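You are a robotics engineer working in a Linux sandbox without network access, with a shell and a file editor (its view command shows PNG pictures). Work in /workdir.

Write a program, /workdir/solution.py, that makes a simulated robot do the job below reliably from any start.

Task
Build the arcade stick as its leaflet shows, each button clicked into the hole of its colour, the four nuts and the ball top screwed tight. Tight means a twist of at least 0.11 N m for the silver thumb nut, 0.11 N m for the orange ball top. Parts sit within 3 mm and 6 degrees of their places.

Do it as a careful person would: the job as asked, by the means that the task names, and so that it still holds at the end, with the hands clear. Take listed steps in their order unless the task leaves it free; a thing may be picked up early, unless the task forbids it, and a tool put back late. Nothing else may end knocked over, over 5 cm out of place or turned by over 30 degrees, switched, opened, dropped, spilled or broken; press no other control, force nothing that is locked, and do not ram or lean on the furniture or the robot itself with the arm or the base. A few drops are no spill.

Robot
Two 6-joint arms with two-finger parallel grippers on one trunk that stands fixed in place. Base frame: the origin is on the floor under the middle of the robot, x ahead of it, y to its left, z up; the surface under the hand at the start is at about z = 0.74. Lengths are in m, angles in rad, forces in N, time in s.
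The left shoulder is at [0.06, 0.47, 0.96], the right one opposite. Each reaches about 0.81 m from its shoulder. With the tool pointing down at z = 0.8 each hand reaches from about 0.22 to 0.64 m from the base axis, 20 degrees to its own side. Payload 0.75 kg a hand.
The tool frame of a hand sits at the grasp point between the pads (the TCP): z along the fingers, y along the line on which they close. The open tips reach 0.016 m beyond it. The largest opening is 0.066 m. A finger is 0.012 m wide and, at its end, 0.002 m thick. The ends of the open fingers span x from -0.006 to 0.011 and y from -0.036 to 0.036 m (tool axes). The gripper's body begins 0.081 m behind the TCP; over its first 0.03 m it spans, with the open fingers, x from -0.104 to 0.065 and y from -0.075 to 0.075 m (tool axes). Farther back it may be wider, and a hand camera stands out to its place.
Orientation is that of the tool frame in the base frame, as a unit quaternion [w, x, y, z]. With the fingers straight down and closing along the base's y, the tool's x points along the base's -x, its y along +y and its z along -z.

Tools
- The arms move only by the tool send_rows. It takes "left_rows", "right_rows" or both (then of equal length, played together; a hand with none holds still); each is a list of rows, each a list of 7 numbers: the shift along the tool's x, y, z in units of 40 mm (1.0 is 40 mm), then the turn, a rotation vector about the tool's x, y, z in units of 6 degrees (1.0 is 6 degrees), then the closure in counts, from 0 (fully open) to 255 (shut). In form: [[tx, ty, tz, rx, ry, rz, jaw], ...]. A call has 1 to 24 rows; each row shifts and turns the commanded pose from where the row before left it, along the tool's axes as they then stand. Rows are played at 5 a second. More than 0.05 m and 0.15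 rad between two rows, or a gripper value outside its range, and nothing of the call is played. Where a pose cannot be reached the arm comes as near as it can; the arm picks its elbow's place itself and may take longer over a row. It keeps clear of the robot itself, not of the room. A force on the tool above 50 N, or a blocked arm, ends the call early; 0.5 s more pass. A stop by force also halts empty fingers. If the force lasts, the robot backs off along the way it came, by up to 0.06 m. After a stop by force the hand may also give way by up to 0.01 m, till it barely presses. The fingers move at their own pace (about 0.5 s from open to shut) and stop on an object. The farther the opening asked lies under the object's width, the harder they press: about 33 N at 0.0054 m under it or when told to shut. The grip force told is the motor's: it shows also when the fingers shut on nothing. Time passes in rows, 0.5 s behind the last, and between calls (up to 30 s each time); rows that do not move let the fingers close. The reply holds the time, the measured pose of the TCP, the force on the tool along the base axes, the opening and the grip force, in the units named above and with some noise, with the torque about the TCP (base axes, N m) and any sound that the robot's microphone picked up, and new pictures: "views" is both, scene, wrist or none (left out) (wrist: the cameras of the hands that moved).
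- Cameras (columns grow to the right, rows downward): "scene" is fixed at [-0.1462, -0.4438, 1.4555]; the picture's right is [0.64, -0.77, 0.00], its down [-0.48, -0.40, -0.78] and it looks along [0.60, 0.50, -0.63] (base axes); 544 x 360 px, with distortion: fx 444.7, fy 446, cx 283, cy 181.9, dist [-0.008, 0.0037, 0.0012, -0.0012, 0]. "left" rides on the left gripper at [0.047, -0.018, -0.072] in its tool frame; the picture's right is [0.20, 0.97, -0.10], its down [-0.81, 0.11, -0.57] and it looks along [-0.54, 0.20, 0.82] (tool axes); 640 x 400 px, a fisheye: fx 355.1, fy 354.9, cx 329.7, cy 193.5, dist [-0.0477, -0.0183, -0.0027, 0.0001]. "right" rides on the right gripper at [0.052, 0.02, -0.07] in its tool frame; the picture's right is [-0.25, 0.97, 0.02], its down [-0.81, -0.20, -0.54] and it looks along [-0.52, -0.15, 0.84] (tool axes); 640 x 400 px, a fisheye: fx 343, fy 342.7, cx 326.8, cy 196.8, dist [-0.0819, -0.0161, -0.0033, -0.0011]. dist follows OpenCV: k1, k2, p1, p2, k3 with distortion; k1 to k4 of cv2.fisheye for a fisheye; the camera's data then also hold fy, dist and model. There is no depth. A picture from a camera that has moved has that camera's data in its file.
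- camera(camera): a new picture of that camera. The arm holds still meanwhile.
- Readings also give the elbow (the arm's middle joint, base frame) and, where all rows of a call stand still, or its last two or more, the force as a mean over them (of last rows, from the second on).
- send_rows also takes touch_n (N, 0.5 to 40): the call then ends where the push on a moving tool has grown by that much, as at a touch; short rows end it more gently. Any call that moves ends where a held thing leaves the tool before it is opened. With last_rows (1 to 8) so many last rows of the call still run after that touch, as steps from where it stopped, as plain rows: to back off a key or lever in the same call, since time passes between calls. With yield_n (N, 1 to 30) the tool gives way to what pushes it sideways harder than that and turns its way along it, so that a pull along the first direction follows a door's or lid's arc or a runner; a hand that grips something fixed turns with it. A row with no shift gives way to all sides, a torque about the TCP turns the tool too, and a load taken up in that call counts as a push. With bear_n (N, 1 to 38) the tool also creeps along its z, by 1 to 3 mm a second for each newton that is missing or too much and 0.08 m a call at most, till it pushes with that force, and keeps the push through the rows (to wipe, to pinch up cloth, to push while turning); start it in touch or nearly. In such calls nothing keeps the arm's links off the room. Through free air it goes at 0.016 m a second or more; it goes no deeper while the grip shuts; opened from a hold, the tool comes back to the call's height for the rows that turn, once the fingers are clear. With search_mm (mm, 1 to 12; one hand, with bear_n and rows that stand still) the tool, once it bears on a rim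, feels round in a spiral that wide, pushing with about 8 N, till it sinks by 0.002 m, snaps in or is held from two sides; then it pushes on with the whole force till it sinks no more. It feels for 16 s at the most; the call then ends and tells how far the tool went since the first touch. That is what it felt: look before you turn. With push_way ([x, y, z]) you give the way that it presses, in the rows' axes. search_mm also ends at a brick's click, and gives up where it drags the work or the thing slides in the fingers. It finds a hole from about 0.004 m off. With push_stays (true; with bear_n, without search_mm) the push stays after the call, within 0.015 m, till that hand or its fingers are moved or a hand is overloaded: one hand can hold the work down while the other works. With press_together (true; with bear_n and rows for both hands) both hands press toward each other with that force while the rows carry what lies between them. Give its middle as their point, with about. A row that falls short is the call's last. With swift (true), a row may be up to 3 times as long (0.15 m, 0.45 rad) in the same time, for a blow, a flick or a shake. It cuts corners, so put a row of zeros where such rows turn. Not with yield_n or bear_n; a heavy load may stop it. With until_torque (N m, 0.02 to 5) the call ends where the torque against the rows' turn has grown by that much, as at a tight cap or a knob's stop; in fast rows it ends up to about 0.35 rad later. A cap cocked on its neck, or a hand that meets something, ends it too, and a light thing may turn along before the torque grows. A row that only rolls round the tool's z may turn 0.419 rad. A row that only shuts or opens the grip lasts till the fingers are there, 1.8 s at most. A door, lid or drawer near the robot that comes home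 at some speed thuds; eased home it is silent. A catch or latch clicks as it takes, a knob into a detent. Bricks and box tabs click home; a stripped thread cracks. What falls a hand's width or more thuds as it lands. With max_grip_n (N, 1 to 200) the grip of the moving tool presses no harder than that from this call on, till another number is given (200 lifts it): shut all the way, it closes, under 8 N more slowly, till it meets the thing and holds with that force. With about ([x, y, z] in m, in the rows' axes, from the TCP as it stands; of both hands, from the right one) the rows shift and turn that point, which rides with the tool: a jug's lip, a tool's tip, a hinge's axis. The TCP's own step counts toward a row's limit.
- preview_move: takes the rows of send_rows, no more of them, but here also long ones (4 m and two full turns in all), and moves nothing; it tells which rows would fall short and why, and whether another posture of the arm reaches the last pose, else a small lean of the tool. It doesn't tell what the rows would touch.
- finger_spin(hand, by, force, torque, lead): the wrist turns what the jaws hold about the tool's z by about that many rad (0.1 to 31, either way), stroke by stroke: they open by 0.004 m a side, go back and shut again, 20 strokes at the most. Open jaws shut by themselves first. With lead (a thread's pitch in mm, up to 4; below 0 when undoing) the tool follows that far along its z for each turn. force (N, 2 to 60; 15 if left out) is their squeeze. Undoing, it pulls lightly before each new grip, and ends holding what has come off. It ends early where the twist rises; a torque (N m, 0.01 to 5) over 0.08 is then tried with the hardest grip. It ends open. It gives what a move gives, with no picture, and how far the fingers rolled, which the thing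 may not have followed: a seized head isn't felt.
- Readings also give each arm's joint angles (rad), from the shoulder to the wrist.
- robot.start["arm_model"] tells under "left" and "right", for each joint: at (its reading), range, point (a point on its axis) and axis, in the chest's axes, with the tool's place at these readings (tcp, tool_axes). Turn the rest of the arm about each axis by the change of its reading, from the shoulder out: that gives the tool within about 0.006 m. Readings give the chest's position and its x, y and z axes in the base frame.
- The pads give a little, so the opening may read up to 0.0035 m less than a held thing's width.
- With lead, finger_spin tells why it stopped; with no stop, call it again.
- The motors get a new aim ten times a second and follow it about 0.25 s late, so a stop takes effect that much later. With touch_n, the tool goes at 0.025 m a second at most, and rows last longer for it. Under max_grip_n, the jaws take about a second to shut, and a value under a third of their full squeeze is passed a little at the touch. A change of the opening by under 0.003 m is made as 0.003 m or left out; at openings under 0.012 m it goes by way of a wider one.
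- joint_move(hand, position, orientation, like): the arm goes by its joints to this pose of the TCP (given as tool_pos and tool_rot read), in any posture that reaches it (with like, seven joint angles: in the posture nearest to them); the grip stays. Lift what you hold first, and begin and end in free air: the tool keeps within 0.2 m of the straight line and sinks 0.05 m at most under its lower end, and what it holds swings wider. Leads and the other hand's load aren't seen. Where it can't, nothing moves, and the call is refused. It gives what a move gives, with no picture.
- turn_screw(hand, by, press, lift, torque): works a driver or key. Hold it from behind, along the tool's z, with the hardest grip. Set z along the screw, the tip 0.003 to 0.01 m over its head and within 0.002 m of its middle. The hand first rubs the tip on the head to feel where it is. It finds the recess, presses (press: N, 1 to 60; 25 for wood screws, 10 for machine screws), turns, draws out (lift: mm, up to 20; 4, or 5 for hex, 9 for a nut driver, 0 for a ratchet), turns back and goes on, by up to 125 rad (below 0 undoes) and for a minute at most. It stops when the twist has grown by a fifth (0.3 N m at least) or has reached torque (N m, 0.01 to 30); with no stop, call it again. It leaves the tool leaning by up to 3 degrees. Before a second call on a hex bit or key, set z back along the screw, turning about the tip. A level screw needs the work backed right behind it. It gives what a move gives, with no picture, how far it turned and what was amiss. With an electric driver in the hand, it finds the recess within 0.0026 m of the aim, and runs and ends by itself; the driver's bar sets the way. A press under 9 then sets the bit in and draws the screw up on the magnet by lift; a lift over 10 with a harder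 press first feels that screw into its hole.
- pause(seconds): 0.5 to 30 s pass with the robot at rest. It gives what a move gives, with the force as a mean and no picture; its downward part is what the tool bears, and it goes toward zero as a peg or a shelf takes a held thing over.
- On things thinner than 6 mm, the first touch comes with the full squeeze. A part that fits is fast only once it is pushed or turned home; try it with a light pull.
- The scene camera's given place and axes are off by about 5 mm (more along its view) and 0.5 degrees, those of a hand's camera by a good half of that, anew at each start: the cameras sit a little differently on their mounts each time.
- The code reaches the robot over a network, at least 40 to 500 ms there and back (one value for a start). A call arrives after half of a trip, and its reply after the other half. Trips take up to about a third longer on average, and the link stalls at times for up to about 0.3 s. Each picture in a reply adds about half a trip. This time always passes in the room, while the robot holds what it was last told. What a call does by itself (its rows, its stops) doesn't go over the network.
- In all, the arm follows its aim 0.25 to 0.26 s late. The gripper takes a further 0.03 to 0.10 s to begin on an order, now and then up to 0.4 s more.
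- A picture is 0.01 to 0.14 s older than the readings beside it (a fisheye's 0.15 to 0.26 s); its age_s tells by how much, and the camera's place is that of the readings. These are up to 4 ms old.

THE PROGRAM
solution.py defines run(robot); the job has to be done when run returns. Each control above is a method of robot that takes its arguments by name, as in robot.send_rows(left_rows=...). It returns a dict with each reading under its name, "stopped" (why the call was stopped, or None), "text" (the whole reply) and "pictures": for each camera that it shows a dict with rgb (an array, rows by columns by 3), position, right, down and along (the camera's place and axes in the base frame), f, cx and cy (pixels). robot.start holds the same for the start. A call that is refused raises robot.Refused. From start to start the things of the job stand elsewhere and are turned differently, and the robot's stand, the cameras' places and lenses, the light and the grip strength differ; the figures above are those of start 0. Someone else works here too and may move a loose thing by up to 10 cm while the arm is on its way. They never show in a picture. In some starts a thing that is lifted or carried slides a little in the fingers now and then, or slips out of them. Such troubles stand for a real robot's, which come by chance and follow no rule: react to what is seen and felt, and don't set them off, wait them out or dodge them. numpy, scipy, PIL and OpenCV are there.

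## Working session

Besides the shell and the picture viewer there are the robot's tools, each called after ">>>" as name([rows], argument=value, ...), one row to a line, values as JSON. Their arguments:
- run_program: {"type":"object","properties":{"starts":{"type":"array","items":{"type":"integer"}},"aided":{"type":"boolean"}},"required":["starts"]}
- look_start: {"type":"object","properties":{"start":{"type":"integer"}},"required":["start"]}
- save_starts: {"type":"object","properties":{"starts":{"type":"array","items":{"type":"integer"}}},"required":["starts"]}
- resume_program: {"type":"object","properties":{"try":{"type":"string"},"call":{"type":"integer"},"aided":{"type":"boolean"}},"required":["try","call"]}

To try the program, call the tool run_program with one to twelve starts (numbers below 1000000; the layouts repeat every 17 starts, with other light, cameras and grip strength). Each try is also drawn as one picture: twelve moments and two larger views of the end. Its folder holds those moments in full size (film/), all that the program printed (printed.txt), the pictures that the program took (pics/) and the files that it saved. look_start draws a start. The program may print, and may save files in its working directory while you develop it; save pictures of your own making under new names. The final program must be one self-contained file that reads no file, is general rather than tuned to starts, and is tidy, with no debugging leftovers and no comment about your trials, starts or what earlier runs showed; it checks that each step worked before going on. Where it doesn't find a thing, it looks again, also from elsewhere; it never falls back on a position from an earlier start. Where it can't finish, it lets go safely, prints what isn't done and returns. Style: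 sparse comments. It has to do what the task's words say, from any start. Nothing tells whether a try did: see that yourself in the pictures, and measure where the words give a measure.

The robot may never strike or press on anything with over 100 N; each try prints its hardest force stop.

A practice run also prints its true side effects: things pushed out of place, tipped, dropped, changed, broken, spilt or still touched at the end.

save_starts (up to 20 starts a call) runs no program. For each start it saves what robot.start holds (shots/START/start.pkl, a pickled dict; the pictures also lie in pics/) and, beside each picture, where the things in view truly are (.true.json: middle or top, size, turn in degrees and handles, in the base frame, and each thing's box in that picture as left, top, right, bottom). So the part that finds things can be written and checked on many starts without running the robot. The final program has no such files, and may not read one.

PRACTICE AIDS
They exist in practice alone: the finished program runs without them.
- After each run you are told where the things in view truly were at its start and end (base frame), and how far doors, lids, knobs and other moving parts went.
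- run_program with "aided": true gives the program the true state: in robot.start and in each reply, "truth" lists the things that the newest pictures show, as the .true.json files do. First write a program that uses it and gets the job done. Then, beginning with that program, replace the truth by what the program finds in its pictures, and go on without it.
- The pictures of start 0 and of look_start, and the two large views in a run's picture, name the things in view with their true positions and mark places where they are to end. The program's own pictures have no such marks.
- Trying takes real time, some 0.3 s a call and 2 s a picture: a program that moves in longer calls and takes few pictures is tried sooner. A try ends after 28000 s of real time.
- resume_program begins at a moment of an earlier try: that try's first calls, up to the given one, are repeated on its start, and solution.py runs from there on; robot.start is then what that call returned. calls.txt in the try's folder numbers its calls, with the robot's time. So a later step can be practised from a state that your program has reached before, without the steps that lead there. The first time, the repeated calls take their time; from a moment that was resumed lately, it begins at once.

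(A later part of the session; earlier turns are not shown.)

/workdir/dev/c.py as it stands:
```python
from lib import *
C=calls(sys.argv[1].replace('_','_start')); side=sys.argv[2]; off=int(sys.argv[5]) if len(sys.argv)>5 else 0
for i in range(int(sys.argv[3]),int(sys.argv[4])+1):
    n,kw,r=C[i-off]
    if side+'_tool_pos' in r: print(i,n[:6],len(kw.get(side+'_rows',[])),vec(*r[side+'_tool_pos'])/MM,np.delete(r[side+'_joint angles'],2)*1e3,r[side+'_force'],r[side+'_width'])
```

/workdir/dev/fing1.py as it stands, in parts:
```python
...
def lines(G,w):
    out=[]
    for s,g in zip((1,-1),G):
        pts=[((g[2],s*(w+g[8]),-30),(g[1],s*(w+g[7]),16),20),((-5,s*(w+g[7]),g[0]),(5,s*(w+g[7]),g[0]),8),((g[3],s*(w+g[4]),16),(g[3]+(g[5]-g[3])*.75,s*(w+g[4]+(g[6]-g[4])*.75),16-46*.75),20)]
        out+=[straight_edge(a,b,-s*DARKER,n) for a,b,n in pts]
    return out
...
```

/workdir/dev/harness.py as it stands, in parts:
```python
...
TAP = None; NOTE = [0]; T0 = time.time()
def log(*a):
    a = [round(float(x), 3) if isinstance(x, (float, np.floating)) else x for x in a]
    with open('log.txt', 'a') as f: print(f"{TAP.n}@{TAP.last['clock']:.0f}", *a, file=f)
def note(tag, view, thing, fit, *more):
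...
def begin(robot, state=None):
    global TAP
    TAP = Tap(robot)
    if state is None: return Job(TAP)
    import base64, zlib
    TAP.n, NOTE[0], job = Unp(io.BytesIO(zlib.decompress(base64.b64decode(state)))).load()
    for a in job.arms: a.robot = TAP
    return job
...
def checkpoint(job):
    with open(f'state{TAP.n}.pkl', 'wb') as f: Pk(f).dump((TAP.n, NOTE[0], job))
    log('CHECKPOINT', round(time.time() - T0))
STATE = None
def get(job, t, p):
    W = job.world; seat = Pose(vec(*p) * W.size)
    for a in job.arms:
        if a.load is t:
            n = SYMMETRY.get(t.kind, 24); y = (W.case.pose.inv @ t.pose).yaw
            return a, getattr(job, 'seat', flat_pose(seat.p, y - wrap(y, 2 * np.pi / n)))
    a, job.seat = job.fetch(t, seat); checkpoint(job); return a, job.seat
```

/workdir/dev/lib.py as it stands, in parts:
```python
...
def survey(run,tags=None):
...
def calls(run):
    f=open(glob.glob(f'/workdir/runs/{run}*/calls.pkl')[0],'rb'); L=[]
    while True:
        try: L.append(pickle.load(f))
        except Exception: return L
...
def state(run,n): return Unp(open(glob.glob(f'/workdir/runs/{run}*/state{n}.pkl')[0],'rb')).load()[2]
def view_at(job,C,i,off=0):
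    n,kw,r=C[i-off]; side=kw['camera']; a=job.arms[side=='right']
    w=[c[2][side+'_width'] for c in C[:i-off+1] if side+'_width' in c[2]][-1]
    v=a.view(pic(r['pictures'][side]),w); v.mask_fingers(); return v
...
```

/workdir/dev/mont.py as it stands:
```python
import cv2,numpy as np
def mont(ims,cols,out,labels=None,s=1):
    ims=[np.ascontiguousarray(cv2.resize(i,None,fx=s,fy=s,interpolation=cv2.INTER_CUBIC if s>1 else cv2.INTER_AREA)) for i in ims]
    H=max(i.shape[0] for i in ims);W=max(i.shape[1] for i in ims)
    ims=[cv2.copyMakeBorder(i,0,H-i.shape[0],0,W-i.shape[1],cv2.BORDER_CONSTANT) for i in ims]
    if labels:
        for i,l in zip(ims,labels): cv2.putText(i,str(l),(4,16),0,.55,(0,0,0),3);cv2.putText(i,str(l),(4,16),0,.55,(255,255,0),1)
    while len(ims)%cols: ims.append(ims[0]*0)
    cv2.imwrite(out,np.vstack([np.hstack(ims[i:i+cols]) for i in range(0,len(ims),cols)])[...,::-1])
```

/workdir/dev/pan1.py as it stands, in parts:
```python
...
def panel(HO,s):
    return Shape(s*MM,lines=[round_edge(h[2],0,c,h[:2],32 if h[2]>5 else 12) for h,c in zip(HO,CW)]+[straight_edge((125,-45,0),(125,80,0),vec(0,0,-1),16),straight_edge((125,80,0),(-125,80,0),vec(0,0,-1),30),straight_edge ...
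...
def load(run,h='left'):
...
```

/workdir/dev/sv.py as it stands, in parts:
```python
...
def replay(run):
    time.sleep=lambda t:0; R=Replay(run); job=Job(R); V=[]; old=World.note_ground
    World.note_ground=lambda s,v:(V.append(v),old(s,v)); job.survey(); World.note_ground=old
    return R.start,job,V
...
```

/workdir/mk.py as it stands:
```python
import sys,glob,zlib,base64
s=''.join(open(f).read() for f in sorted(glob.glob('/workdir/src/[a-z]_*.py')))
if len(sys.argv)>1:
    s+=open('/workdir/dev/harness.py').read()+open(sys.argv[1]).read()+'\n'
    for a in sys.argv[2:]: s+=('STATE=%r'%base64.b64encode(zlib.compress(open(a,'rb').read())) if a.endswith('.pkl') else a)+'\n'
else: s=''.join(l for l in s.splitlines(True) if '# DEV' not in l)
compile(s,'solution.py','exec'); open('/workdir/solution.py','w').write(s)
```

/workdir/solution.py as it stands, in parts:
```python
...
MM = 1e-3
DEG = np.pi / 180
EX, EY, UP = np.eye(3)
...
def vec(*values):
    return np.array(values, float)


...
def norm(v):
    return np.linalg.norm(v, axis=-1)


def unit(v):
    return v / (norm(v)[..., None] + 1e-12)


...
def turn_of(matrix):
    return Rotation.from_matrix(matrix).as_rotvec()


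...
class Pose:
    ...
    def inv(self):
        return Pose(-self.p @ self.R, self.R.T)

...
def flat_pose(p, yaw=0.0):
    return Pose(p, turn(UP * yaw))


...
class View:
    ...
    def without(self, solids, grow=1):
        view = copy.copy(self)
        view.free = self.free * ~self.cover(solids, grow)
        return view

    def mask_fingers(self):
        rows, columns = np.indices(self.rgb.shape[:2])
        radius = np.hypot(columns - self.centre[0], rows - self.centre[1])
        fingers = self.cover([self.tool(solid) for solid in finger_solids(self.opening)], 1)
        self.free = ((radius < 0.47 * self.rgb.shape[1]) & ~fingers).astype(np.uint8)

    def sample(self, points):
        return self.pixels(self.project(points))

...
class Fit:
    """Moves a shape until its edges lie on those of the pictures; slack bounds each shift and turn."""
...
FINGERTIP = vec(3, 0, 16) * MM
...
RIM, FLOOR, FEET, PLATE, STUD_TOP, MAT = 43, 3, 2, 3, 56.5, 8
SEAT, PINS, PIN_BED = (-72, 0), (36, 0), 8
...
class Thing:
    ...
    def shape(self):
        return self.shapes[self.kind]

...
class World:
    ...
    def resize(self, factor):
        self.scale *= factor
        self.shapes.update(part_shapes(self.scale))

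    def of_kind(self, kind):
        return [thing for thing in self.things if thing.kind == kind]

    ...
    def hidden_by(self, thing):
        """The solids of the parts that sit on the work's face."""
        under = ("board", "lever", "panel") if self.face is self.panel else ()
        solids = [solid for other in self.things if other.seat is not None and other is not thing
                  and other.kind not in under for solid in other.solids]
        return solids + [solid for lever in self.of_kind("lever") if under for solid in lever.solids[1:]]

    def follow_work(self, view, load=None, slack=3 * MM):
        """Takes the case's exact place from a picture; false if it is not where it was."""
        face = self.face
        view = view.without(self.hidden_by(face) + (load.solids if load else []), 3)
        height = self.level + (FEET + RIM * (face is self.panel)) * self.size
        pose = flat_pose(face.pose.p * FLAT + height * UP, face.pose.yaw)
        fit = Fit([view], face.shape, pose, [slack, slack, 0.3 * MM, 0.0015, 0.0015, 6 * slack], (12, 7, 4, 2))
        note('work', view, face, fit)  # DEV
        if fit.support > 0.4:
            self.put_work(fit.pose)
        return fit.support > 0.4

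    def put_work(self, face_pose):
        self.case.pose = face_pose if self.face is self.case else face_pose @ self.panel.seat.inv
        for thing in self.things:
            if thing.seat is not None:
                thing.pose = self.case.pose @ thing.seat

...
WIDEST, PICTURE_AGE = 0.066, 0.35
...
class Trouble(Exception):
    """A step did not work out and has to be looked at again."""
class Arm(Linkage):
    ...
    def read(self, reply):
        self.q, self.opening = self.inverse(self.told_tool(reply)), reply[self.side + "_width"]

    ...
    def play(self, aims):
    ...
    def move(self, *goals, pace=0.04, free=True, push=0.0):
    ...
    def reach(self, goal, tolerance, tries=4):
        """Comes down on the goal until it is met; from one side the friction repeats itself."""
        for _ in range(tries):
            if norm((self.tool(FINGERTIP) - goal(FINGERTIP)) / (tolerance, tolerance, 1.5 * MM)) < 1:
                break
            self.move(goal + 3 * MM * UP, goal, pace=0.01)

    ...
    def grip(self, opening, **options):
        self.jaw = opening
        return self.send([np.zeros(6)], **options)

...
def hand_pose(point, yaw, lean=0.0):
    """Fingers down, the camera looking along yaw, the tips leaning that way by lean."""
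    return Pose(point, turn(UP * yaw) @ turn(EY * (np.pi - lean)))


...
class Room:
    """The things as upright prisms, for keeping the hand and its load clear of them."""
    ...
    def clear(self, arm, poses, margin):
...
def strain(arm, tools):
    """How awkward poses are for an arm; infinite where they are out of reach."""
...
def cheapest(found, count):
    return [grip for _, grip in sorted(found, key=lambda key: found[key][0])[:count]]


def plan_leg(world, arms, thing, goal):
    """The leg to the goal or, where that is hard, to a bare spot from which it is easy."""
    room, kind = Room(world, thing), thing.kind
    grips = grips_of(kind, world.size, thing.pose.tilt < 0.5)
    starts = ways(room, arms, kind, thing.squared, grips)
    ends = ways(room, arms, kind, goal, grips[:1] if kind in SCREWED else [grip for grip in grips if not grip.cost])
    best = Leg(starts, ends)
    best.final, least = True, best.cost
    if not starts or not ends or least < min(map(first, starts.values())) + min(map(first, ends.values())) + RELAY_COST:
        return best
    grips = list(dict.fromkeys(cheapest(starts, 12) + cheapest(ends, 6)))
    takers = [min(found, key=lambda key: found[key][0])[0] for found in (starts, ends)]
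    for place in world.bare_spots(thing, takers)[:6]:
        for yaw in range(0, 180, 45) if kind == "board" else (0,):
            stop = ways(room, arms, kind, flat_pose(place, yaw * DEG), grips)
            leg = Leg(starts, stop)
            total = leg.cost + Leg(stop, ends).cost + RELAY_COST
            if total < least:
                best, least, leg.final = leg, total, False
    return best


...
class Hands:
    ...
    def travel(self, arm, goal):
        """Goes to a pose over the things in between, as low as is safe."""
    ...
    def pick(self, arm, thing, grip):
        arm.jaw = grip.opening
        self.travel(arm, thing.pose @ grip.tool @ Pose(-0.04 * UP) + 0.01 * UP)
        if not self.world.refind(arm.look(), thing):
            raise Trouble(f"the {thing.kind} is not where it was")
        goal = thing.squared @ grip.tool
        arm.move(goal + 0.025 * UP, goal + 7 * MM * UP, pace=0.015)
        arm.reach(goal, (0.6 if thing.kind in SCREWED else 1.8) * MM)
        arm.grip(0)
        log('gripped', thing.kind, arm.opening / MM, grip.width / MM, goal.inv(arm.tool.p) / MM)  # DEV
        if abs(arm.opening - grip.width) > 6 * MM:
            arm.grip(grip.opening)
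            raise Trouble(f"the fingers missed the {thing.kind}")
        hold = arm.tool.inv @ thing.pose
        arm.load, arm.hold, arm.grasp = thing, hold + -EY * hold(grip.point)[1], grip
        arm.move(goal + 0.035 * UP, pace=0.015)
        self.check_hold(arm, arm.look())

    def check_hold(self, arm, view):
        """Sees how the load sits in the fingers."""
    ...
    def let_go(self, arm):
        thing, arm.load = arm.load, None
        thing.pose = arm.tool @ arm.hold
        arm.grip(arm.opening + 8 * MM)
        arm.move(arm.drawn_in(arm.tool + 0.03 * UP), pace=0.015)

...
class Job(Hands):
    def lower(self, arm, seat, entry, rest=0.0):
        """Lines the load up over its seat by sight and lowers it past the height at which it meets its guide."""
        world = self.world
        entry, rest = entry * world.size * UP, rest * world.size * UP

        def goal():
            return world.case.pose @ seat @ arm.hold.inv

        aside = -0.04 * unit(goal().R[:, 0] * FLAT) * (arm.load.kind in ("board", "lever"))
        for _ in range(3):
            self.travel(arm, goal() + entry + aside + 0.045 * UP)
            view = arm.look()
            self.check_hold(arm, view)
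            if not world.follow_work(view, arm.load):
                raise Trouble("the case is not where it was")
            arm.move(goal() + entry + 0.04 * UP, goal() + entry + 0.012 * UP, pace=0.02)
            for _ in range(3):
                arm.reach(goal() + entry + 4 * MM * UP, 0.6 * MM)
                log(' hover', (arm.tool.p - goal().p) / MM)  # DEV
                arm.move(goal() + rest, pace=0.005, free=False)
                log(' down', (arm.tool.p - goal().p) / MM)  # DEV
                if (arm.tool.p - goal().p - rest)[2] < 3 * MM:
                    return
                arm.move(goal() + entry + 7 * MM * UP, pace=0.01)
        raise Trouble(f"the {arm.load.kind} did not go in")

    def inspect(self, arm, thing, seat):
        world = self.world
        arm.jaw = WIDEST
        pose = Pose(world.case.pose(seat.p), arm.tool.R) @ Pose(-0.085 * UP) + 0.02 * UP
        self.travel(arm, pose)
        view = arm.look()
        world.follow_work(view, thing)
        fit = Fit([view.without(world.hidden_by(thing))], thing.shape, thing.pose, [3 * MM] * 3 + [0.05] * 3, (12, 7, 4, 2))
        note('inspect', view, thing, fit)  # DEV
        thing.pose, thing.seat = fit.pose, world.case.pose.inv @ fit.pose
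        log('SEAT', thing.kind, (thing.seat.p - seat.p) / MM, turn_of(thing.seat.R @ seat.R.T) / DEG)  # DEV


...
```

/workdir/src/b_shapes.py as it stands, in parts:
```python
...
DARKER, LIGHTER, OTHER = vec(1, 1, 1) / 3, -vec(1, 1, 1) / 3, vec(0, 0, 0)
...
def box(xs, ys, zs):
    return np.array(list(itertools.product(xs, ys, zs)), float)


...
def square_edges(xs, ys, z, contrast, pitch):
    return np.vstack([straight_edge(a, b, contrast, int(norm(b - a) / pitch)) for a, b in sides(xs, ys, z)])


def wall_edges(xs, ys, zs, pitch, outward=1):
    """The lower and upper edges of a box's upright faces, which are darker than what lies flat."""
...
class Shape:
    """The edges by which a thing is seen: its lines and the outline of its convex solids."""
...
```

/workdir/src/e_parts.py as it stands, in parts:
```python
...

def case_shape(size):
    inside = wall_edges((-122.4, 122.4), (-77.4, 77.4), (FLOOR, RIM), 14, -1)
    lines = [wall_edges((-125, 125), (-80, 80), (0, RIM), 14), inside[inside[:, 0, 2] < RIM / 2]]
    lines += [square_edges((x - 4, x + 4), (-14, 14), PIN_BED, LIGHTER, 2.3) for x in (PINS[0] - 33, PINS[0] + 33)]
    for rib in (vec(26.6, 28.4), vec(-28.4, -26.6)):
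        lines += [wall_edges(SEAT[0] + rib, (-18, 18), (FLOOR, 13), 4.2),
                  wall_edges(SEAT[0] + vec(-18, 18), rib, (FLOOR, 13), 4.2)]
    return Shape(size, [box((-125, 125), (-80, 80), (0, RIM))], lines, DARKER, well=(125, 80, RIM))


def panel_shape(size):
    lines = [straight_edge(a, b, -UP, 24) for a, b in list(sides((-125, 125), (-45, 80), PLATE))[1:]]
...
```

View /workdir/v/a.png

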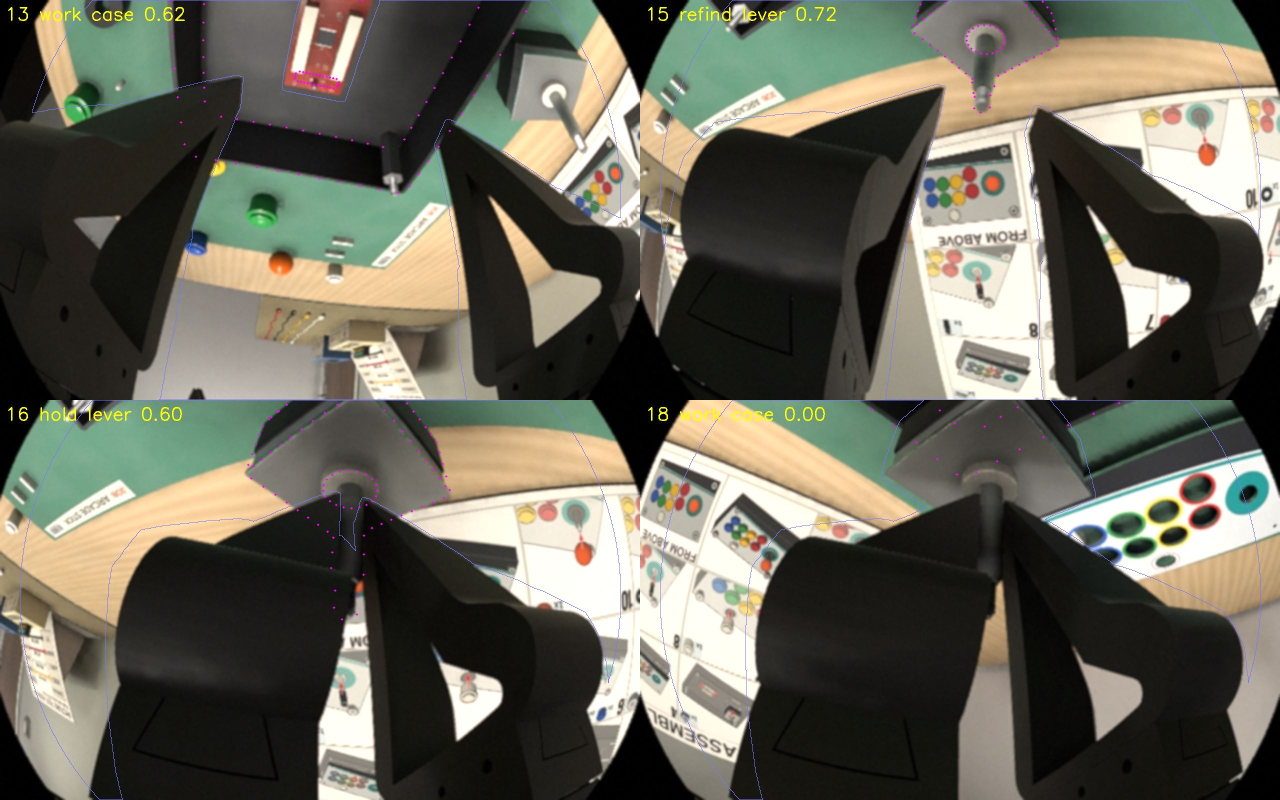

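```bash
cd /workdir && cat > dev/ed.py <<'E'
import glob,re
def path(k): return glob.glob(f'/workdir/src/{k}_*.py')[0] if len(k)==1 else '/workdir/'+k
def sub(k,a,b,n=1):
    p=path(k); s=open(p).read(); assert s.count(a)>=1,('missing',a); assert n==0 or s.count(a)==n,('many',a,s.count(a)); open(p,'w').write(s.replace(a,b))
def span(s,name):
    m=list(re.finditer(r'^( *)(@.*\n *)?(def|class) '+name+r'\b',s,re.M)); assert len(m)==1,(name,len(m)); m=m[0]
    e=re.compile(r'\n+ {0,%d}\S'%len(m.group(1))).search(s,m.end())
    return m.start(),(e.start()+1 if e else len(s))
def put(k,name,text):
    "replace a def/class by text"
    p=path(k); s=open(p).read(); a,b=span(s,name); text=text.strip('\n')
    open(p,'w').write(s[:a]+text+'\n'+s[b:] if text else s[:a].rstrip('\n')+'\n'+s[b:])
def after(k,name,text):
    p=path(k); s=open(p).read(); a,b=span(s,name); text=text.strip('\n')
    open(p,'w').write(s[:b]+('\n' if text[0]==' ' else '\n\n')+text+'\n'+s[b:])
E
cat > /tmp/e.py <<'E'
import sys; sys.path.insert(0,'/workdir/dev')
from ed import *
put('h','rub','''
    def rub(self, goal, width):
        """While the arm bears down, the wrist alone sweeps the fingertips over a small square about the goal."""
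        tool, frames = self.frames(self.q + self.offsets)
        levers = np.cross(frames[3:5, 1], tool(FINGERTIP) - frames[3:5, 0])[:, :2]
        middle = self.aim.copy()
        middle[3:5] = self.q[3:5] + self.lag[3:5, 0] + np.linalg.solve(levers.T, (goal(FINGERTIP) - tool(FINGERTIP))[:2])
        slow = np.r_[-1, np.linspace(-1, 1, 20), -0.3, 0]
        fast = np.r_[0, np.resize([1, 1, -1, -1], 20), 0, 0]
        sweep = np.c_[slow, fast] * (width / norm(levers) + self.lag[3:5, 1])
        return self.play([middle + np.r_[0, 0, 0, turns, 0] for turns in sweep])
''')
put('h','look','''
    def gaze(self, R, point, distance, aside=0.0):
        """The tool's pose, turned by R, that shows the point in the free band above the fingertips."""
        return Pose(point - R @ self.mount(distance * unit(vec(aside, -0.3, 1))), R)

    def look(self):
        time.sleep(PICTURE_AGE)
        view = self.view(self.robot.camera(camera=self.side)["pictures"][self.side], self.opening)
        view.mask_fingers()
        self.q, self.last_view = view.joints, view
        return view

    def outlook(self):
        """A view in the tool's frame, to tell what the fingers and the load would hide."""
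        view = copy.copy(self.last_view)
        view.tool, view.pose, view.opening = Pose(), self.mount, max(self.jaw, self.opening)
        view.mask_fingers()
        return view.without([self.hold(solid) for solid in self.load.shape.solids] if self.load else [], 3)
''')
sub('j',"self.travel(arm, thing.pose @ grip.tool @ Pose(-0.04 * UP) + 0.01 * UP)","""aim = (thing.middle + thing.pose(grip.point)) / 2
        self.travel(arm, arm.gaze((thing.pose @ grip.tool).R, aim, 0.12 + thing.shape.height / 2 + thing.shape.radius / 3))""")
after('j','travel','''
    def view_work(self, arm, point, like):
        """Looks at the work about a point from where much of it shows, with the hand turned nearly like this pose."""
        face, room, outlook = self.world.face, Room(self.world, arm.load), arm.outlook()
        edges, options = face.pose(face.shape.lines[::3, 0])[None], []
        turns = [like.R] + [hand_pose(point, like.yaw + np.pi + yaw * DEG, lean * DEG).R
                            for yaw in (-80, -40, 0, 40, 80) for lean in (-20, -5, 10, 25, 40)]
        for R, distance, aside in itertools.product(turns, (0.15, 0.19, 0.24), (-0.5, 0, 0.5)):
            pose = arm.gaze(R, point, distance, aside)
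            share = outlook.sample(pose.inv(edges))[1].mean()
            cost = 0.3 / (share + 0.02) + norm(turn_of(R @ like.R.T)) + 8 * norm(pose.p - like.p)
            options.append((cost, pose))
        for _, pose in sorted(options, key=first):
            if np.isfinite(strain(arm, pose)) and room.clear(arm, [pose], 12 * MM):
                self.travel(arm, pose)
                return arm.look()
        raise Trouble(f"the {arm.side} hand has no view of the work")
''')
put('g','follow_work','''
    def follow_work(self, view, load=None):
        """Takes the case's exact place from a picture; false if it is not where it was."""
        face = self.face
        view = view.without(self.hidden_by(face) + (load.solids if load else []), 3)
        pose = flat_pose(face.pose.p, face.pose.yaw)
        fit = Fit([view], face.shape, pose, [2 * MM, 2 * MM, MM, 0.002, 0.002, 0.015], (12, 7, 4, 2))
        note('work', view, face, fit, fit.doubt[:3] / MM)  # DEV
        if fit.support > 0.4:
            self.put_work(fit.pose)
        return fit.support > 0.4
''')
put('k','lower','''
    def lower(self, arm, seat, entry, rest=0.0):
        """Lines the load up over its seat by sight and lowers it past the height at which it meets its guide."""
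        world, thing = self.world, arm.load
        entry, rest = entry * world.size * UP, rest * world.size * UP

        def mouth():
            return world.case.pose @ seat @ arm.hold.inv + entry

        def height():
            log('  at', (arm.tool(FINGERTIP) - mouth()(FINGERTIP)) / MM)  # DEV
            return (arm.tool.p - mouth().p)[2]

        for _ in range(3):
            view = self.view_work(arm, world.case.pose(seat.p), mouth())
            self.check_hold(arm, view)
            if not world.follow_work(view, thing):
                raise Trouble("the case is not where it was")
            self.travel(arm, mouth() + (0.04 if thing is world.panel else 0.012) * UP)
            for width in (1.5 * MM, 2.5 * MM):
                arm.reach(mouth() + 4 * MM * UP, 1.2 * MM, 2)
                height()  # DEV
                arm.move(mouth() - MM * UP, pace=0.004, free=False, push=1.5)
                if height() > -2 * MM:
                    arm.rub(mouth(), width)
                if height() < -MM:
                    arm.move(mouth() - entry + rest, pace=0.004, free=False, push=2)
                    if height() < (rest - entry)[2] + 3 * MM:
                        return
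                arm.move(mouth() + 8 * MM * UP, pace=0.01)
        raise Trouble(f"the {thing.kind} did not go in")
''')
sub('k',"""        pose = Pose(world.case.pose(seat.p), arm.tool.R) @ Pose(-0.085 * UP) + 0.02 * UP
        self.travel(arm, pose)
        view = arm.look()
""","""        view = self.view_work(arm, world.case.pose(seat.p), arm.tool)
""")
sub('i',"cheapest(starts, 12) + cheapest(ends, 6)","cheapest(starts, 12) + cheapest(ends, 12)")
sub('dev/harness.py',"    with open(f'state{TAP.n}.pkl'","    for a in job.arms: a.last_view = copy.copy(a.last_view); a.last_view.rgb = np.zeros_like(a.last_view.rgb)\n    with open(f'state{TAP.n}.pkl'")
E
python3 /tmp/e.py && cat > dev/x3.py <<'E'
def run(robot):
    job=begin(robot,STATE); W=job.world
    if STATE is None: job.survey(); checkpoint(job)
    try:
      for kind,p,entry in (('board',(*PINS,PIN_BED),10),('lever',(*SEAT,FLOOR),10),('panel',(0,0,RIM),13.5)):
        t=W.of_kind(kind)[0]
        if t.seat is not None: continue
        arm,seat=get(job,t,p); job.lower(arm,seat,entry); job.let_go(arm)
        if kind=='panel': t.seat=seat
        else: job.inspect(arm,t,seat)
        checkpoint(job)
    except Trouble as e: log('TROUBLE',e)
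E
python3 mk.py dev/x3.py
cat > dev/fake.py <<'E'
"""dry run of solution.py against a trivial robot, to catch typos"""
E
cat > /tmp/t.py <<'E'
import sys; sys.path.insert(0,'/workdir/dev')
from lib import *
job=state('020_start114',68); C=calls('020_start114'); a=job.arms[0]; a.last_view=view_at(job,C,68); W=job.world
job.travel=lambda a,p:print(p.p,p.yaw/DEG,180-p.tilt/DEG); a.look=lambda:0
t=time.time(); s=W.case.pose@flat_pose(vec(*PINS,8)*W.size,0); print((s@a.hold.inv).yaw/DEG,s.p); job.view_work(a,s.p,s@a.hold.inv); print(time.time()-t)
E
python3 /tmp/t.py
```

```text
86.53838066642444 [0.48 0.11 0.75]
[0.46 0.14 0.8 ] 126.53838066642444 25.0
0.0281522274017334
```

>>> run_program(starts=[104,114])

```text
start 104: the program ran to its end; ended at 250 s after 138 calls; force stops 0; side effects: as lever is still touched; picture: runs/022_start104/film.png
truly, at the start (base frame, m): encoder board middle [0.546, -0.125, 0.752], turned -89.0 degrees; lever unit middle [0.617, -0.15, 0.779], turned -62.0 degrees; control panel middle [0.429, 0.424, 0.754], turned 2.0 degrees; shaft sleeve middle [0.469, 0.032, 0.754], turned -132.0 degrees; dust washer middle [0.316, 0.148, 0.748], turned -118.0 degrees; silver thumb nut middle [0.268, 0.354, 0.746], turned 44.0 degrees; silver thumb nut middle [0.323, 0.197, 0.746], turned -133.0 degrees; silver thumb nut middle [0.358, 0.236, 0.746], turned -114.0 degrees; silver thumb nut middle [0.35, 0.178, 0.746], turned 84.0 degrees; red arcade button middle [0.52, -0.204, 0.745], turned -169.0 degrees; red arcade button middle [0.4, 0.009, 0.753], turned -163.0 degrees; yellow arcade button middle [0.339, 0.068, 0.753], turned -70.0 degrees; yellow arcade button middle [0.368, -0.055, 0.753], turned -29.0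 degrees; green arcade button middle [0.312, 0.022, 0.753], turned -5.0 degrees; green arcade button middle [0.456, -0.143, 0.753], turned 80.0 degrees; blue arcade button middle [0.41, -0.275, 0.745], turned 142.0 degrees
truly, at the end (base frame, m): encoder board middle [0.462, 0.141, 0.754], turned -89.0 degrees; lever unit middle [0.464, 0.24, 0.796], turned -89.0 degrees; control panel middle [0.429, 0.424, 0.754], turned 2.0 degrees; shaft sleeve middle [0.469, 0.032, 0.754], turned -132.0 degrees; dust washer middle [0.316, 0.148, 0.748], turned -118.0 degrees; silver thumb nut middle [0.268, 0.354, 0.746], turned 44.0 degrees; silver thumb nut middle [0.323, 0.197, 0.746], turned -133.0 degrees; silver thumb nut middle [0.358, 0.236, 0.746], turned -114.0 degrees; silver thumb nut middle [0.35, 0.178, 0.746], turned 84.0 degrees; red arcade button middle [0.52, -0.204, 0.745], turned -169.0 degrees; red arcade button middle [0.4, 0.009, 0.753], turned -163.0 degrees; yellow arcade button middle [0.339, 0.068, 0.753], turned -70.0 degrees; yellow arcade button middle [0.368, -0.055, 0.753], turned -29.0 degrees; green arcade button middle [0.312, 0.022, 0.753], turned -5.0 degrees; green arcade button middle [0.456, -0.143, 0.753], turned 80.0 degrees; blue arcade button middle [0.41, -0.275, 0.745], turned 142.0 degrees

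start 114: the program crashed; ended at 260 s after 135 calls; force stops 0; side effects: as panel is still touched; picture: runs/022_start114/film.png
truly, at the start (base frame, m): encoder board middle [0.546, -0.156, 0.751], turned 141.0 degrees; lever unit middle [0.618, 0.128, 0.778], turned 22.0 degrees; control panel middle [0.475, 0.399, 0.753], turned -1.0 degrees; shaft sleeve middle [0.326, 0.293, 0.753], turned -112.0 degrees; dust washer middle [0.342, 0.127, 0.747], turned 68.0 degrees; silver thumb nut middle [0.305, 0.205, 0.745], turned 75.0 degrees; silver thumb nut middle [0.306, 0.287, 0.745], turned 176.0 degrees; silver thumb nut middle [0.389, 0.292, 0.745], turned 10.0 degrees; silver thumb nut middle [0.372, 0.191, 0.745], turned 100.0 degrees; red arcade button middle [0.35, 0.018, 0.752], turned 96.0 degrees; red arcade button middle [0.287, -0.045, 0.752], turned -160.0 degrees; yellow arcade button middle [0.381, -0.058, 0.752], turned -25.0 degrees; yellow arcade button middle [0.409, -0.007, 0.752], turned 107.0 degrees; green arcade button middle [0.454, -0.084, 0.752], turned -5.0 degrees; green arcade button middle [0.296, 0.043, 0.752], turned 129.0 degrees; blue arcade button middle [0.364, -0.194, 0.752], turned -173.0 degrees
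truly, at the end (base frame, m): encoder board middle [0.485, 0.107, 0.753], turned -94.0 degrees; lever unit middle [0.492, 0.211, 0.783], turned 86.0 degrees; control panel middle [0.468, 0.226, 0.86], turned -55.0 degrees; shaft sleeve middle [0.326, 0.293, 0.753], turned -112.0 degrees; dust washer middle [0.342, 0.127, 0.747], turned 68.0 degrees; silver thumb nut middle [0.305, 0.205, 0.745], turned 75.0 degrees; silver thumb nut middle [0.306, 0.287, 0.745], turned 176.0 degrees; silver thumb nut middle [0.389, 0.292, 0.745], turned 10.0 degrees; silver thumb nut middle [0.372, 0.191, 0.745], turned 100.0 degrees; red arcade button middle [0.35, 0.018, 0.752], turned 96.0 degrees; red arcade button middle [0.287, -0.045, 0.752], turned -160.0 degrees; yellow arcade button middle [0.381, -0.058, 0.752], turned -25.0 degrees; yellow arcade button middle [0.409, -0.007, 0.752], turned 107.0 degrees; green arcade button middle [0.454, -0.084, 0.752], turned -5.0 degrees; green arcade button middle [0.296, 0.043, 0.752], turned 129.0 degrees; blue arcade button middle [0.364, -0.194, 0.752], turned -173.0 degrees
Traceback (most recent call last):
  File "solution.py", line 1518, in run
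    arm,seat=get(job,t,p); job.lower(arm,seat,entry); job.let_go(arm)
                           ~~~~~~~~~^^^^^^^^^^^^^^^^
  File "solution.py", line 1423, in lower
    if not world.follow_work(view, thing):
           ~~~~~~~~~~~~~~~~~^^^^^^^^^^^^^
  File "solution.py", line 920, in follow_work
    note('work', view, face, fit, fit.doubt[:3] / MM)  # DEV
                                  ^^^^^^^^^
AttributeError: 'Fit' object has no attribute 'doubt'
```

```bash
cd /workdir && cat runs/022_start104/log.txt runs/022_start114/log.txt
```

```text
45@68 survey 20 0.956 [array([ 0.03, -0.06, -0.18,  0.09,  0.03,  5.32]), array([ 0.57,  0.18, -0.48, -1.5 , -0.12,  0.94])]
45@68 CHECKPOINT 73
45@68 LEG board right 8 False [ 547.92 -125.06  748.44] [ 331.   -115.    739.86]
47@85    #1 refind board 0.84/1.00 [-0.78  0.43  0.35] [0.1 0.1 0. ] 0.771
52@91 gripped board 27.4 28.683 [-0.8   1.07  0.72]
54@93    #2 hold board 0.72/0.75 [-0.46  0.12  0.2 ] [0.1 0.2 0.1]
59@102 LEG board left 24 True [ 330.77 -115.78  739.86] [464.08 140.3  749.42]
63@113    #3 refind board 0.78/1.00 [0.26 0.29 0.36] [ 0.1  0.2 -0.7] 0.673
67@119 gripped board 27.4 28.683 [-1.02  0.27 -0.08]
69@120    #4 hold board 0.66/0.81 [ 0.46 -0.24  1.23] [-0.2 -0.5 -0.4]
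69@120 CHECKPOINT 111
71@124    #5 hold board 0.70/0.81 [ 0.03 -0.06 -0.21] [ 0.1  0.4 -0.1]
71@124    #6 work case 0.90/0.44 [ 0.41 -0.35  0.16] [ 0.   0.1 -0.1] [0.21 0.13 0.26]
74@129   at [-1.7  -0.95  3.07]
75@130   at [-0.34 -0.92  0.79]
76@135   at [-0.43  1.5  -3.35]
77@137   at [ 0.72  0.61 -8.13]
81@141    #7 work case 0.70/0.23 [-0.09  0.18  0.12] [ 0.  -0.  -0.1] [0.15 0.38 0.12]
81@141    #8 inspect board 0.69/1.00 [-1.58 -0.25 -0.69] [ 0.3 -0.3  0.1]
81@141 SEAT board [-0.22 -0.66  0.65] [ 0.38  0.24 -0.02]
81@141 CHECKPOINT 138
81@141 LEG lever right 16 False [ 619.33 -150.47  740.56] [316.   -34.   739.86]
84@150    #9 refind lever 0.82/0.93 [ 0.83  0.56 -0.56] [ 0.1 -0.4  0.2] 0.818
90@158 gripped lever 7.7 8.605 [0.16 0.14 1.29]
92@160    #10 hold lever 0.66/0.60 [-0.68  0.08  0.12] [ 0.2 -0.2  0.1]
97@170 LEG lever left 0 True [317.59 -34.87 739.86] [461.96 243.39 745.02]
100@179    #11 refind lever 0.79/1.00 [-1.08 -0.23 -0.59] [ 0.1 -0.   0.1] 0.789
103@183 gripped lever 7.6 8.605 [ 0.48 -0.16  0.51]
105@184    #12 hold lever 0.73/0.67 [-0.15  0.81  0.93] [-3.9 -8.3 -0.8]
105@184 CHECKPOINT 174
107@188    #13 hold lever 0.77/0.66 [-0.23  0.15  0.86] [-0.4 -2.3  0.1]
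107@188    #14 work case 0.51/0.20 [ 2.76 -1.34 -2.2 ] [-0.1 -0.1  0.1] [0.19 0.11 0.26]
109@192   at [ 0.01 -0.11  2.7 ]
110@193   at [ 1.07 -0.29  0.57]
111@198   at [-0.78  0.25  0.4 ]
113@200   at [ 0.73 -0.32  4.84]
114@201   at [0.14 0.01 0.67]
115@206   at [-0.95  0.49  0.  ]
118@209    #15 hold lever 0.78/0.66 [-0.36 -0.12  0.47] [-0.4  0.2 -0.4]
118@209    #16 work case 0.51/0.24 [ 0.04 -0.03 -0.7 ] [-0.1  0.1  0.3] [0.19 0.12 0.21]
120@212   at [ 0.2  -0.07  4.54]
121@214   at [ 1.5  -0.02  1.65]
122@219   at [ 0.48 -0.18  1.2 ]
124@221   at [-0.33 -0.64  3.66]
125@222   at [ 1.23 -0.21  1.07]
126@228   at [1.08 0.69 0.79]
129@230    #17 hold lever 0.75/0.66 [0.02 0.02 0.62] [-0.7 -0.3 -0.8]
129@230    #18 work case 0.66/0.23 [ 0.91 -0.19  0.46] [ 0.1 -0.  -0.2] [0.19 0.11 0.24]
131@233   at [ 0.38 -0.06  3.52]
132@235   at [ 0.63 -0.14  1.34]
133@240   at [-0.2  -0.28  1.39]
135@242   at [ 0.09 -0.16  4.65]
136@243   at [0.77 0.11 1.22]
137@249   at [0.86 0.55 1.03]
138@250 TROUBLE the lever did not go in
45@79 survey 20 0.965 [array([-1.89,  0.23,  0.04,  4.85,  0.22,  0.43]), array([ 1.33, -0.01,  0.42, -3.99, -0.11,  0.97])]
45@79 CHECKPOINT 76
45@79 LEG board right 0 False [ 543.27 -156.35  745.26] [ 325.   -103.    736.56]
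47@93    #1 refind board 0.89/1.00 [ 1.1  -0.25 -0.17] [0.3 0.1 0.2] 0.891
53@103 gripped board 27.9 28.938 [ 0.46  1.18 -1.48]
55@104    #2 hold board 0.83/0.82 [1.13 1.19 0.11] [ 0.   0.4 -0.7]
61@118 LEG board left 16 True [ 326.52 -103.61  736.56] [482.43 107.43 746.21]
65@131    #3 refind board 0.85/1.00 [-0.17  0.47  2.56] [-0.2 -0.3  0.3] 0.849
71@140 gripped board 27.9 28.938 [-0.64 -0.72  0.82]
73@142    #4 hold board 0.70/0.77 [ 1.15 -0.7   1.39] [-0.1 -0.2  0.1]
73@142 CHECKPOINT 125
75@146    #5 hold board 0.82/0.78 [ 0.15 -0.09 -0.32] [-0.2  0.  -0.2]
75@146    #6 work case 0.76/0.21 [-1.28 -0.29  1.15] [-0.1 -0.1  0.2] [0.18 0.58 0.22]
78@152   at [0.24 1.09 2.15]
79@154   at [ 0.44  0.28 -2.27]
79@154   at [ 0.44  0.28 -2.27]
80@155   at [ 1.1  -0.26 -9.05]
84@160    #7 work case 0.69/0.23 [ 2.24 -2.75 -1.85] [ 0.   0.  -0.3] [0.16 0.51 0.16]
84@160    #8 inspect board 0.77/1.00 [-0.87 -0.31 -0.57] [ 0.1  0.8 -0.6]
84@160 SEAT board [-2.05 -2.04  1.88] [-0.56  0.09 -0.21]
84@160 CHECKPOINT 143
84@160 LEG lever left 24 True [615.72 127.77 736.53] [490.19 208.33 740.6 ]
86@164    #9 refind lever 0.83/0.96 [-0.31 -0.37 -0.08] [-0.1 -0.1 -0.1] 0.827
90@171 gripped lever 7.7 8.682 [-0.46 -0.19  0.5 ]
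92@172    #10 hold lever 0.64/0.56 [-0.51  0.78  0.81] [-0.3 -0.6  0.3]
92@172 CHECKPOINT 156
94@177    #11 hold lever 0.59/0.57 [ 0.05  0.13 -0.39] [ 0.2 -0.1 -0.2]
94@177    #12 work case 0.75/0.43 [ 0.53  5.51 -0.55] [-0.1  0.1  0. ] [0.1  0.21 0.16]
96@182   at [-0.3  -0.08  5.25]
97@183   at [1.22 0.65 2.59]
98@188   at [0.42 1.02 2.55]
100@191   at [ 0.09 -0.49  5.07]
101@192   at [ 0.68 -0.41  2.26]
102@198   at [-0.39  2.88  1.48]
105@201    #13 hold lever 0.58/0.56 [-0.35  0.4   0.58] [ 1.7 -1.4 -1.1]
105@201    #14 work case 0.66/0.38 [-0.1  -0.25 -0.24] [ 0.  -0.  -0.1] [0.11 0.2  0.16]
107@206   at [-0.25 -1.13  4.17]
108@208   at [ 1.49 -0.44  3.59]
109@213   at [ 2.05 -0.74  2.76]
111@215   at [ 0.89 -0.29  4.  ]
112@217   at [ 1.94 -0.52  2.93]
113@222   at [-1.56 -2.04  1.3 ]
116@226    #15 hold lever 0.56/0.59 [ 1.26 -0.04 -0.11] [ 0.5 -4.  -2.1]
116@226    #16 work case 0.74/0.37 [-0.08  0.11 -0.05] [0.  0.  0.1] [0.1  0.19 0.16]
119@232   at [-1.59 -2.01  3.43]
120@233   at [-1.6  -1.14 -1.69]
121@238   at [-1.39 -2.04 -5.18]
122@240   at [-0.64 -2.03 -7.18]
126@245    #17 work case 0.54/0.14 [-0.83  2.46  2.11] [ 0.2 -0.1  0.3] [0.24 0.44 0.22]
126@245    #18 inspect lever 0.51/1.00 [ 2.35  2.27 -2.71] [ 2.6 -2.4  0.5]
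126@245 SEAT lever [ 0.4   4.55 -2.5 ] [2.15 2.33 0.3 ]
126@245 CHECKPOINT 251
126@245 LEG panel left 0 True [473.26 400.04 749.92] [485.13 146.86 780.54]
128@248    #19 refind panel 0.82/0.59 [-0.42 -0.58  0.2 ] [-0.3  0.2  0. ] 0.806
131@254 gripped panel 15.5 15.344 [-0.25  0.18  0.63]
133@255    #20 hold panel 0.67/0.38 [-0.2   0.13  0.21] [-0.1 -0.4 -0.7]
133@255 CHECKPOINT 266
135@259    #21 hold panel 0.74/0.38 [ 0.02  0.02 -0.04] [-0.1 -0.  -0.2]
```

```bash
cd /workdir && python3 - <<'E'
import cv2,numpy as np
a=[cv2.imread(f'runs/022_start{s}/n{n:03d}.jpg')[0:h] for s,n,h in((104,14,330),(114,7,420),(114,17,420))]
cv2.imwrite('v/a.png',(np.vstack(a)/255)**.6*255)
E
```

```text
[ WARN:0@0.081] global loadsave.cpp:1063 imwrite_ Unsupported depth image for selected encoder is fallbacked to CV_8U.
```

View /workdir/v/a.png

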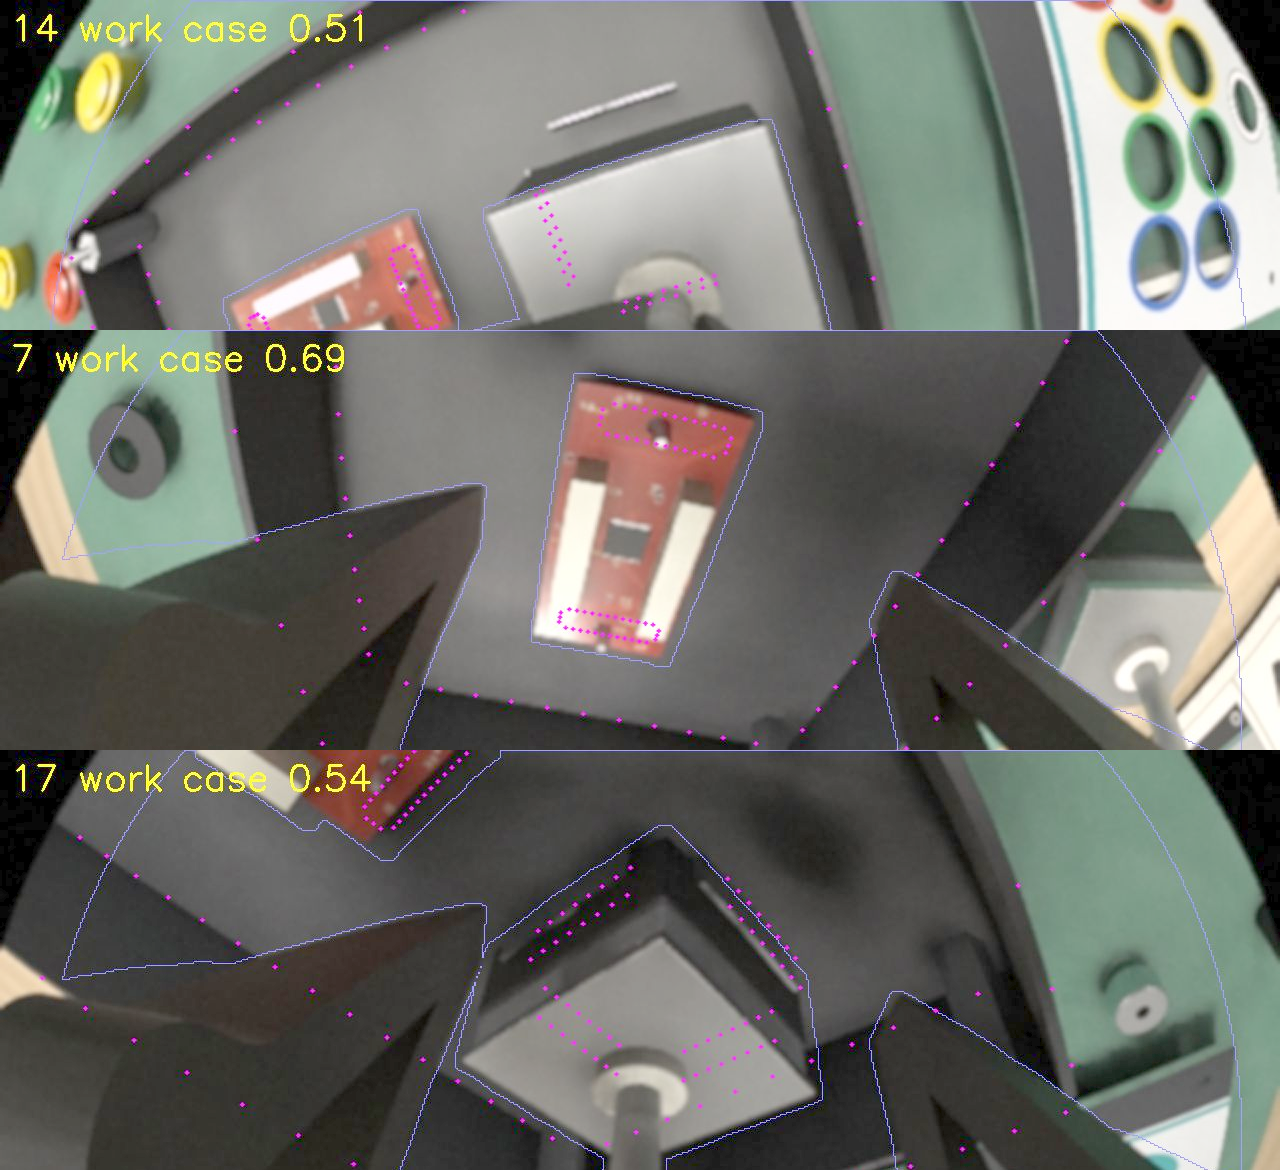

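```bash
cd /workdir && cat >> dev/lib.py <<'E'
def notes(run):
    f=open(glob.glob(f'/workdir/runs/{run}*/notes.pkl')[0],'rb'); L={}
    while True:
        try: x=pickle.load(f); L[x[0]]=x
        except Exception: return L
def noted(job,C,N,off=0):
    k,i,tag,kind,p0,p1,vp,free=N; v=view_at(job,C,i,off); v.free=np.unpackbits(free).reshape(v.free.shape); return v,kind,Pose(*p0),Pose(*p1)
E
cat > /tmp/e.py <<'E'
import sys; sys.path.insert(0,'/workdir/dev')
from ed import *
put('e','case_shape','''
def case_shape(size):
    inside = wall_edges((-122.4, 122.4), (-77.4, 77.4), (FLOOR, RIM), 10, -1)
    lines = [wall_edges((-125, 125), (-80, 80), (0, RIM), 14), inside[inside[:, 0, 2] < RIM / 2]]
    lines += [square_edges((x - 4, x + 4), (-14, 14), PIN_BED, LIGHTER, 3.4) for x in (PINS[0] - 33, PINS[0] + 33)]
    for rib in (vec(26.6, 28.4), vec(-28.4, -26.6)):
        for xs, ys in ((SEAT[0] + rib, (-18, 18)), (SEAT[0] + vec(-18, 18), rib)):
            walls = wall_edges(xs, ys, (FLOOR, 13), 6)
            lines += [walls[walls[:, 0, 2] < 8], square_edges(xs, ys, 13, LIGHTER, 6)]
    return Shape(size, [box((-125, 125), (-80, 80), (0, RIM))], lines, vec(-1.5, 1.5, 0), 90, well=(125, 80, RIM))
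''')
sub('g',", fit.doubt[:3] / MM)",")")
E
python3 /tmp/e.py; cat > /tmp/t.py <<'E'
import sys; sys.path.insert(0,'/workdir/dev')
from sv import *
ims=[]
for run in sys.argv[1:]:
    S,job,V=replay(run); W=job.world; C=calls(run); print(W.level,W.case.pose.p/MM,W.panel.pose.p/MM,np.median([t.pose.p[2] for t in W.things]))
    D=[]
    for v in V+[noted(job,C,N)[0] for N in notes(run).values() if N[2]=='work']:
        f=Fit([v],W.case.shape,W.case.pose,[2*MM,2*MM,MM,.002,.002,.015],(12,7,4,2))
        if f.share>.1: D.append(np.r_[(f.pose.p-W.case.pose.p)/MM,f.support,f.share])
    print(np.array(D).T.round(1))
E
python3 /tmp/t.py 022_start104 > /tmp/o1 & python3 /tmp/t.py 022_start114; wait; cat /tmp/o1
```

```text
survey 20 0.9655162146060171 [array([-1.91,  0.26,  0.07,  4.83,  0.17,  0.41]), array([ 1.4 ,  0.13,  0.14, -4.1 ,  0.16,  1.07])]
0.7364405292462594 [484.35 141.83 738.37] [473.13 399.77 749.27] 0.7379677420603008
[[-0.1  0.1  1.2  0.1  0.1 -0.1 -0.1 -0.1  0.1 -0.   0.8 -0.1  0.1 -0.2  0.5 -0.1 -0.5 -0.7 -0.6  0.3]
 [-0.2  0.2  0.8  0.   0.   0.4  0.1 -0.   0.   0.  -0.7  0.1 -0.4 -0.  -0.5 -0.6  0.2 -0.1  0.2  3.8]
 [ 0.3 -0.2 -0.6 -0.  -0.1  0.7  0.3  0.1 -0.1  0.  -0.   0.1 -0.4 -0.  -0.1  0.4  0.6  0.3  0.1  0.3]
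 [ 0.7  0.7  0.6  0.7  0.6  0.8  0.9  0.8  0.8  0.7  0.6  0.8  0.8  0.8  0.4  0.8  0.6  0.6  0.7  0.4]
 [ 0.6  0.1  1.   0.4  0.7  0.5  0.3  0.8  1.   0.4  0.6  0.8  0.4  1.   0.3  0.3  0.5  0.5  0.5  0.2]]
survey 19 0.9563716376962406 [array([-0.05, -0.12, -0.16,  0.07,  0.03,  5.3 ]), array([ 0.58,  0.13, -0.29, -1.41, -0.31,  0.89])]
0.74067554823622 [462.78 174.05 742.59] [430.06 423.73 754.25] 0.7407897283338779
[[ 0.  -1.  -0.4  0.4  0.7  0.5 -0.2 -0.1 -0.1  0.2 -0.  -0.   0.4 -0.1  0.1 -0.1  0.4  0.2 -0.2 -0.   0.2]
 [ 0.   0.  -0.4  0.6  0.8 -0.6  0.   0.2  0.   0.   0.   0.1 -0.2  0.1 -0.3 -0.3 -0.3 -0.4  0.4  0.3  0. ]
 [-0.1 -0.1 -0.2 -0.5 -0.4 -0.3 -0.2  0.3  0.1 -0.2  0.  -0.1 -0.5 -0.  -0.4 -0.1 -0.2  0.1  0.4  0.2  0.3]
 [ 0.7  0.8  0.7  0.6  0.6  0.5  0.7  0.8  0.9  0.8  0.8  0.8  0.7  0.7  0.8  0.8  0.8  0.8  0.6  0.6  0.6]
 [ 0.5  0.1  0.1  1.   0.3  1.   0.2  0.7  0.3  1.   0.9  0.7  0.8  0.9  0.4  1.   0.4  0.3  0.3  0.3  0.3]]
```

```bash
cd /workdir && python3 - <<'E'
import cv2,numpy as np,glob
a=[cv2.imread(f'runs/022_start{s}/n{n:03d}.jpg')[0:600,380:980] for s,n in((104,11),(104,12),(114,15))]
print(sorted(glob.glob('runs/022_start104/film/*')))
cv2.imwrite('v/a.png',np.uint8((np.hstack(a)/255)**.6*255))
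E
python3 dev/c.py 022_104 left 101 105
```

```text
['runs/022_start104/film/00_0s.png', 'runs/022_start104/film/01_17s.png', 'runs/022_start104/film/02_35s.png', 'runs/022_start104/film/03_47s.png', 'runs/022_start104/film/04_68s.png', 'runs/022_start104/film/05_96s.png', 'runs/022_start104/film/06_113s.png', 'runs/022_start104/film/07_135s.png', 'runs/022_start104/film/08_164s.png', 'runs/022_start104/film/09_184s.png', 'runs/022_start104/film/10_221s.png', 'runs/022_start104/film/11_250s.png']
101 send_r 6 [318.1 -34.2 809. ] [1100.  944.  892.   -3. 1311.  564.] [1.7, -2.0, 3.5] 0.0286
102 send_r 3 [316.7 -35.6 802.7] [1100.  956.  892.    3. 1300.  560.] [0.6, -1.7, 2.3] 0.0286
103 send_r 1 [316.7 -35.6 802.6] [1100.  956.  892.    3. 1299.  560.] [0.2, -0.3, 3.6] 0.0076
104 send_r 4 [316.4 -33.2 830.6] [1100.  925.  857.   -2. 1381.  567.] [1.3, -1.7, -5.5] 0.0076
```

View /workdir/v/a.png

```text
The path /workdir/v/a.png does not exist. Please provide a valid path.
```

```bash
cd /workdir && sed -i "/rm -f \/workdir\/v/d" dev/lib.py && python3 - <<'E'
import cv2,numpy as np,glob
a=[cv2.imread(f'runs/022_start{s}/n{n:03d}.jpg')[0:560,420:940] for s,n in((104,11),(104,12),(114,15))]
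cv2.imwrite('v/a.png',np.uint8((np.hstack(a)/255)**.6*255))
E
```

```text
(no output)
```

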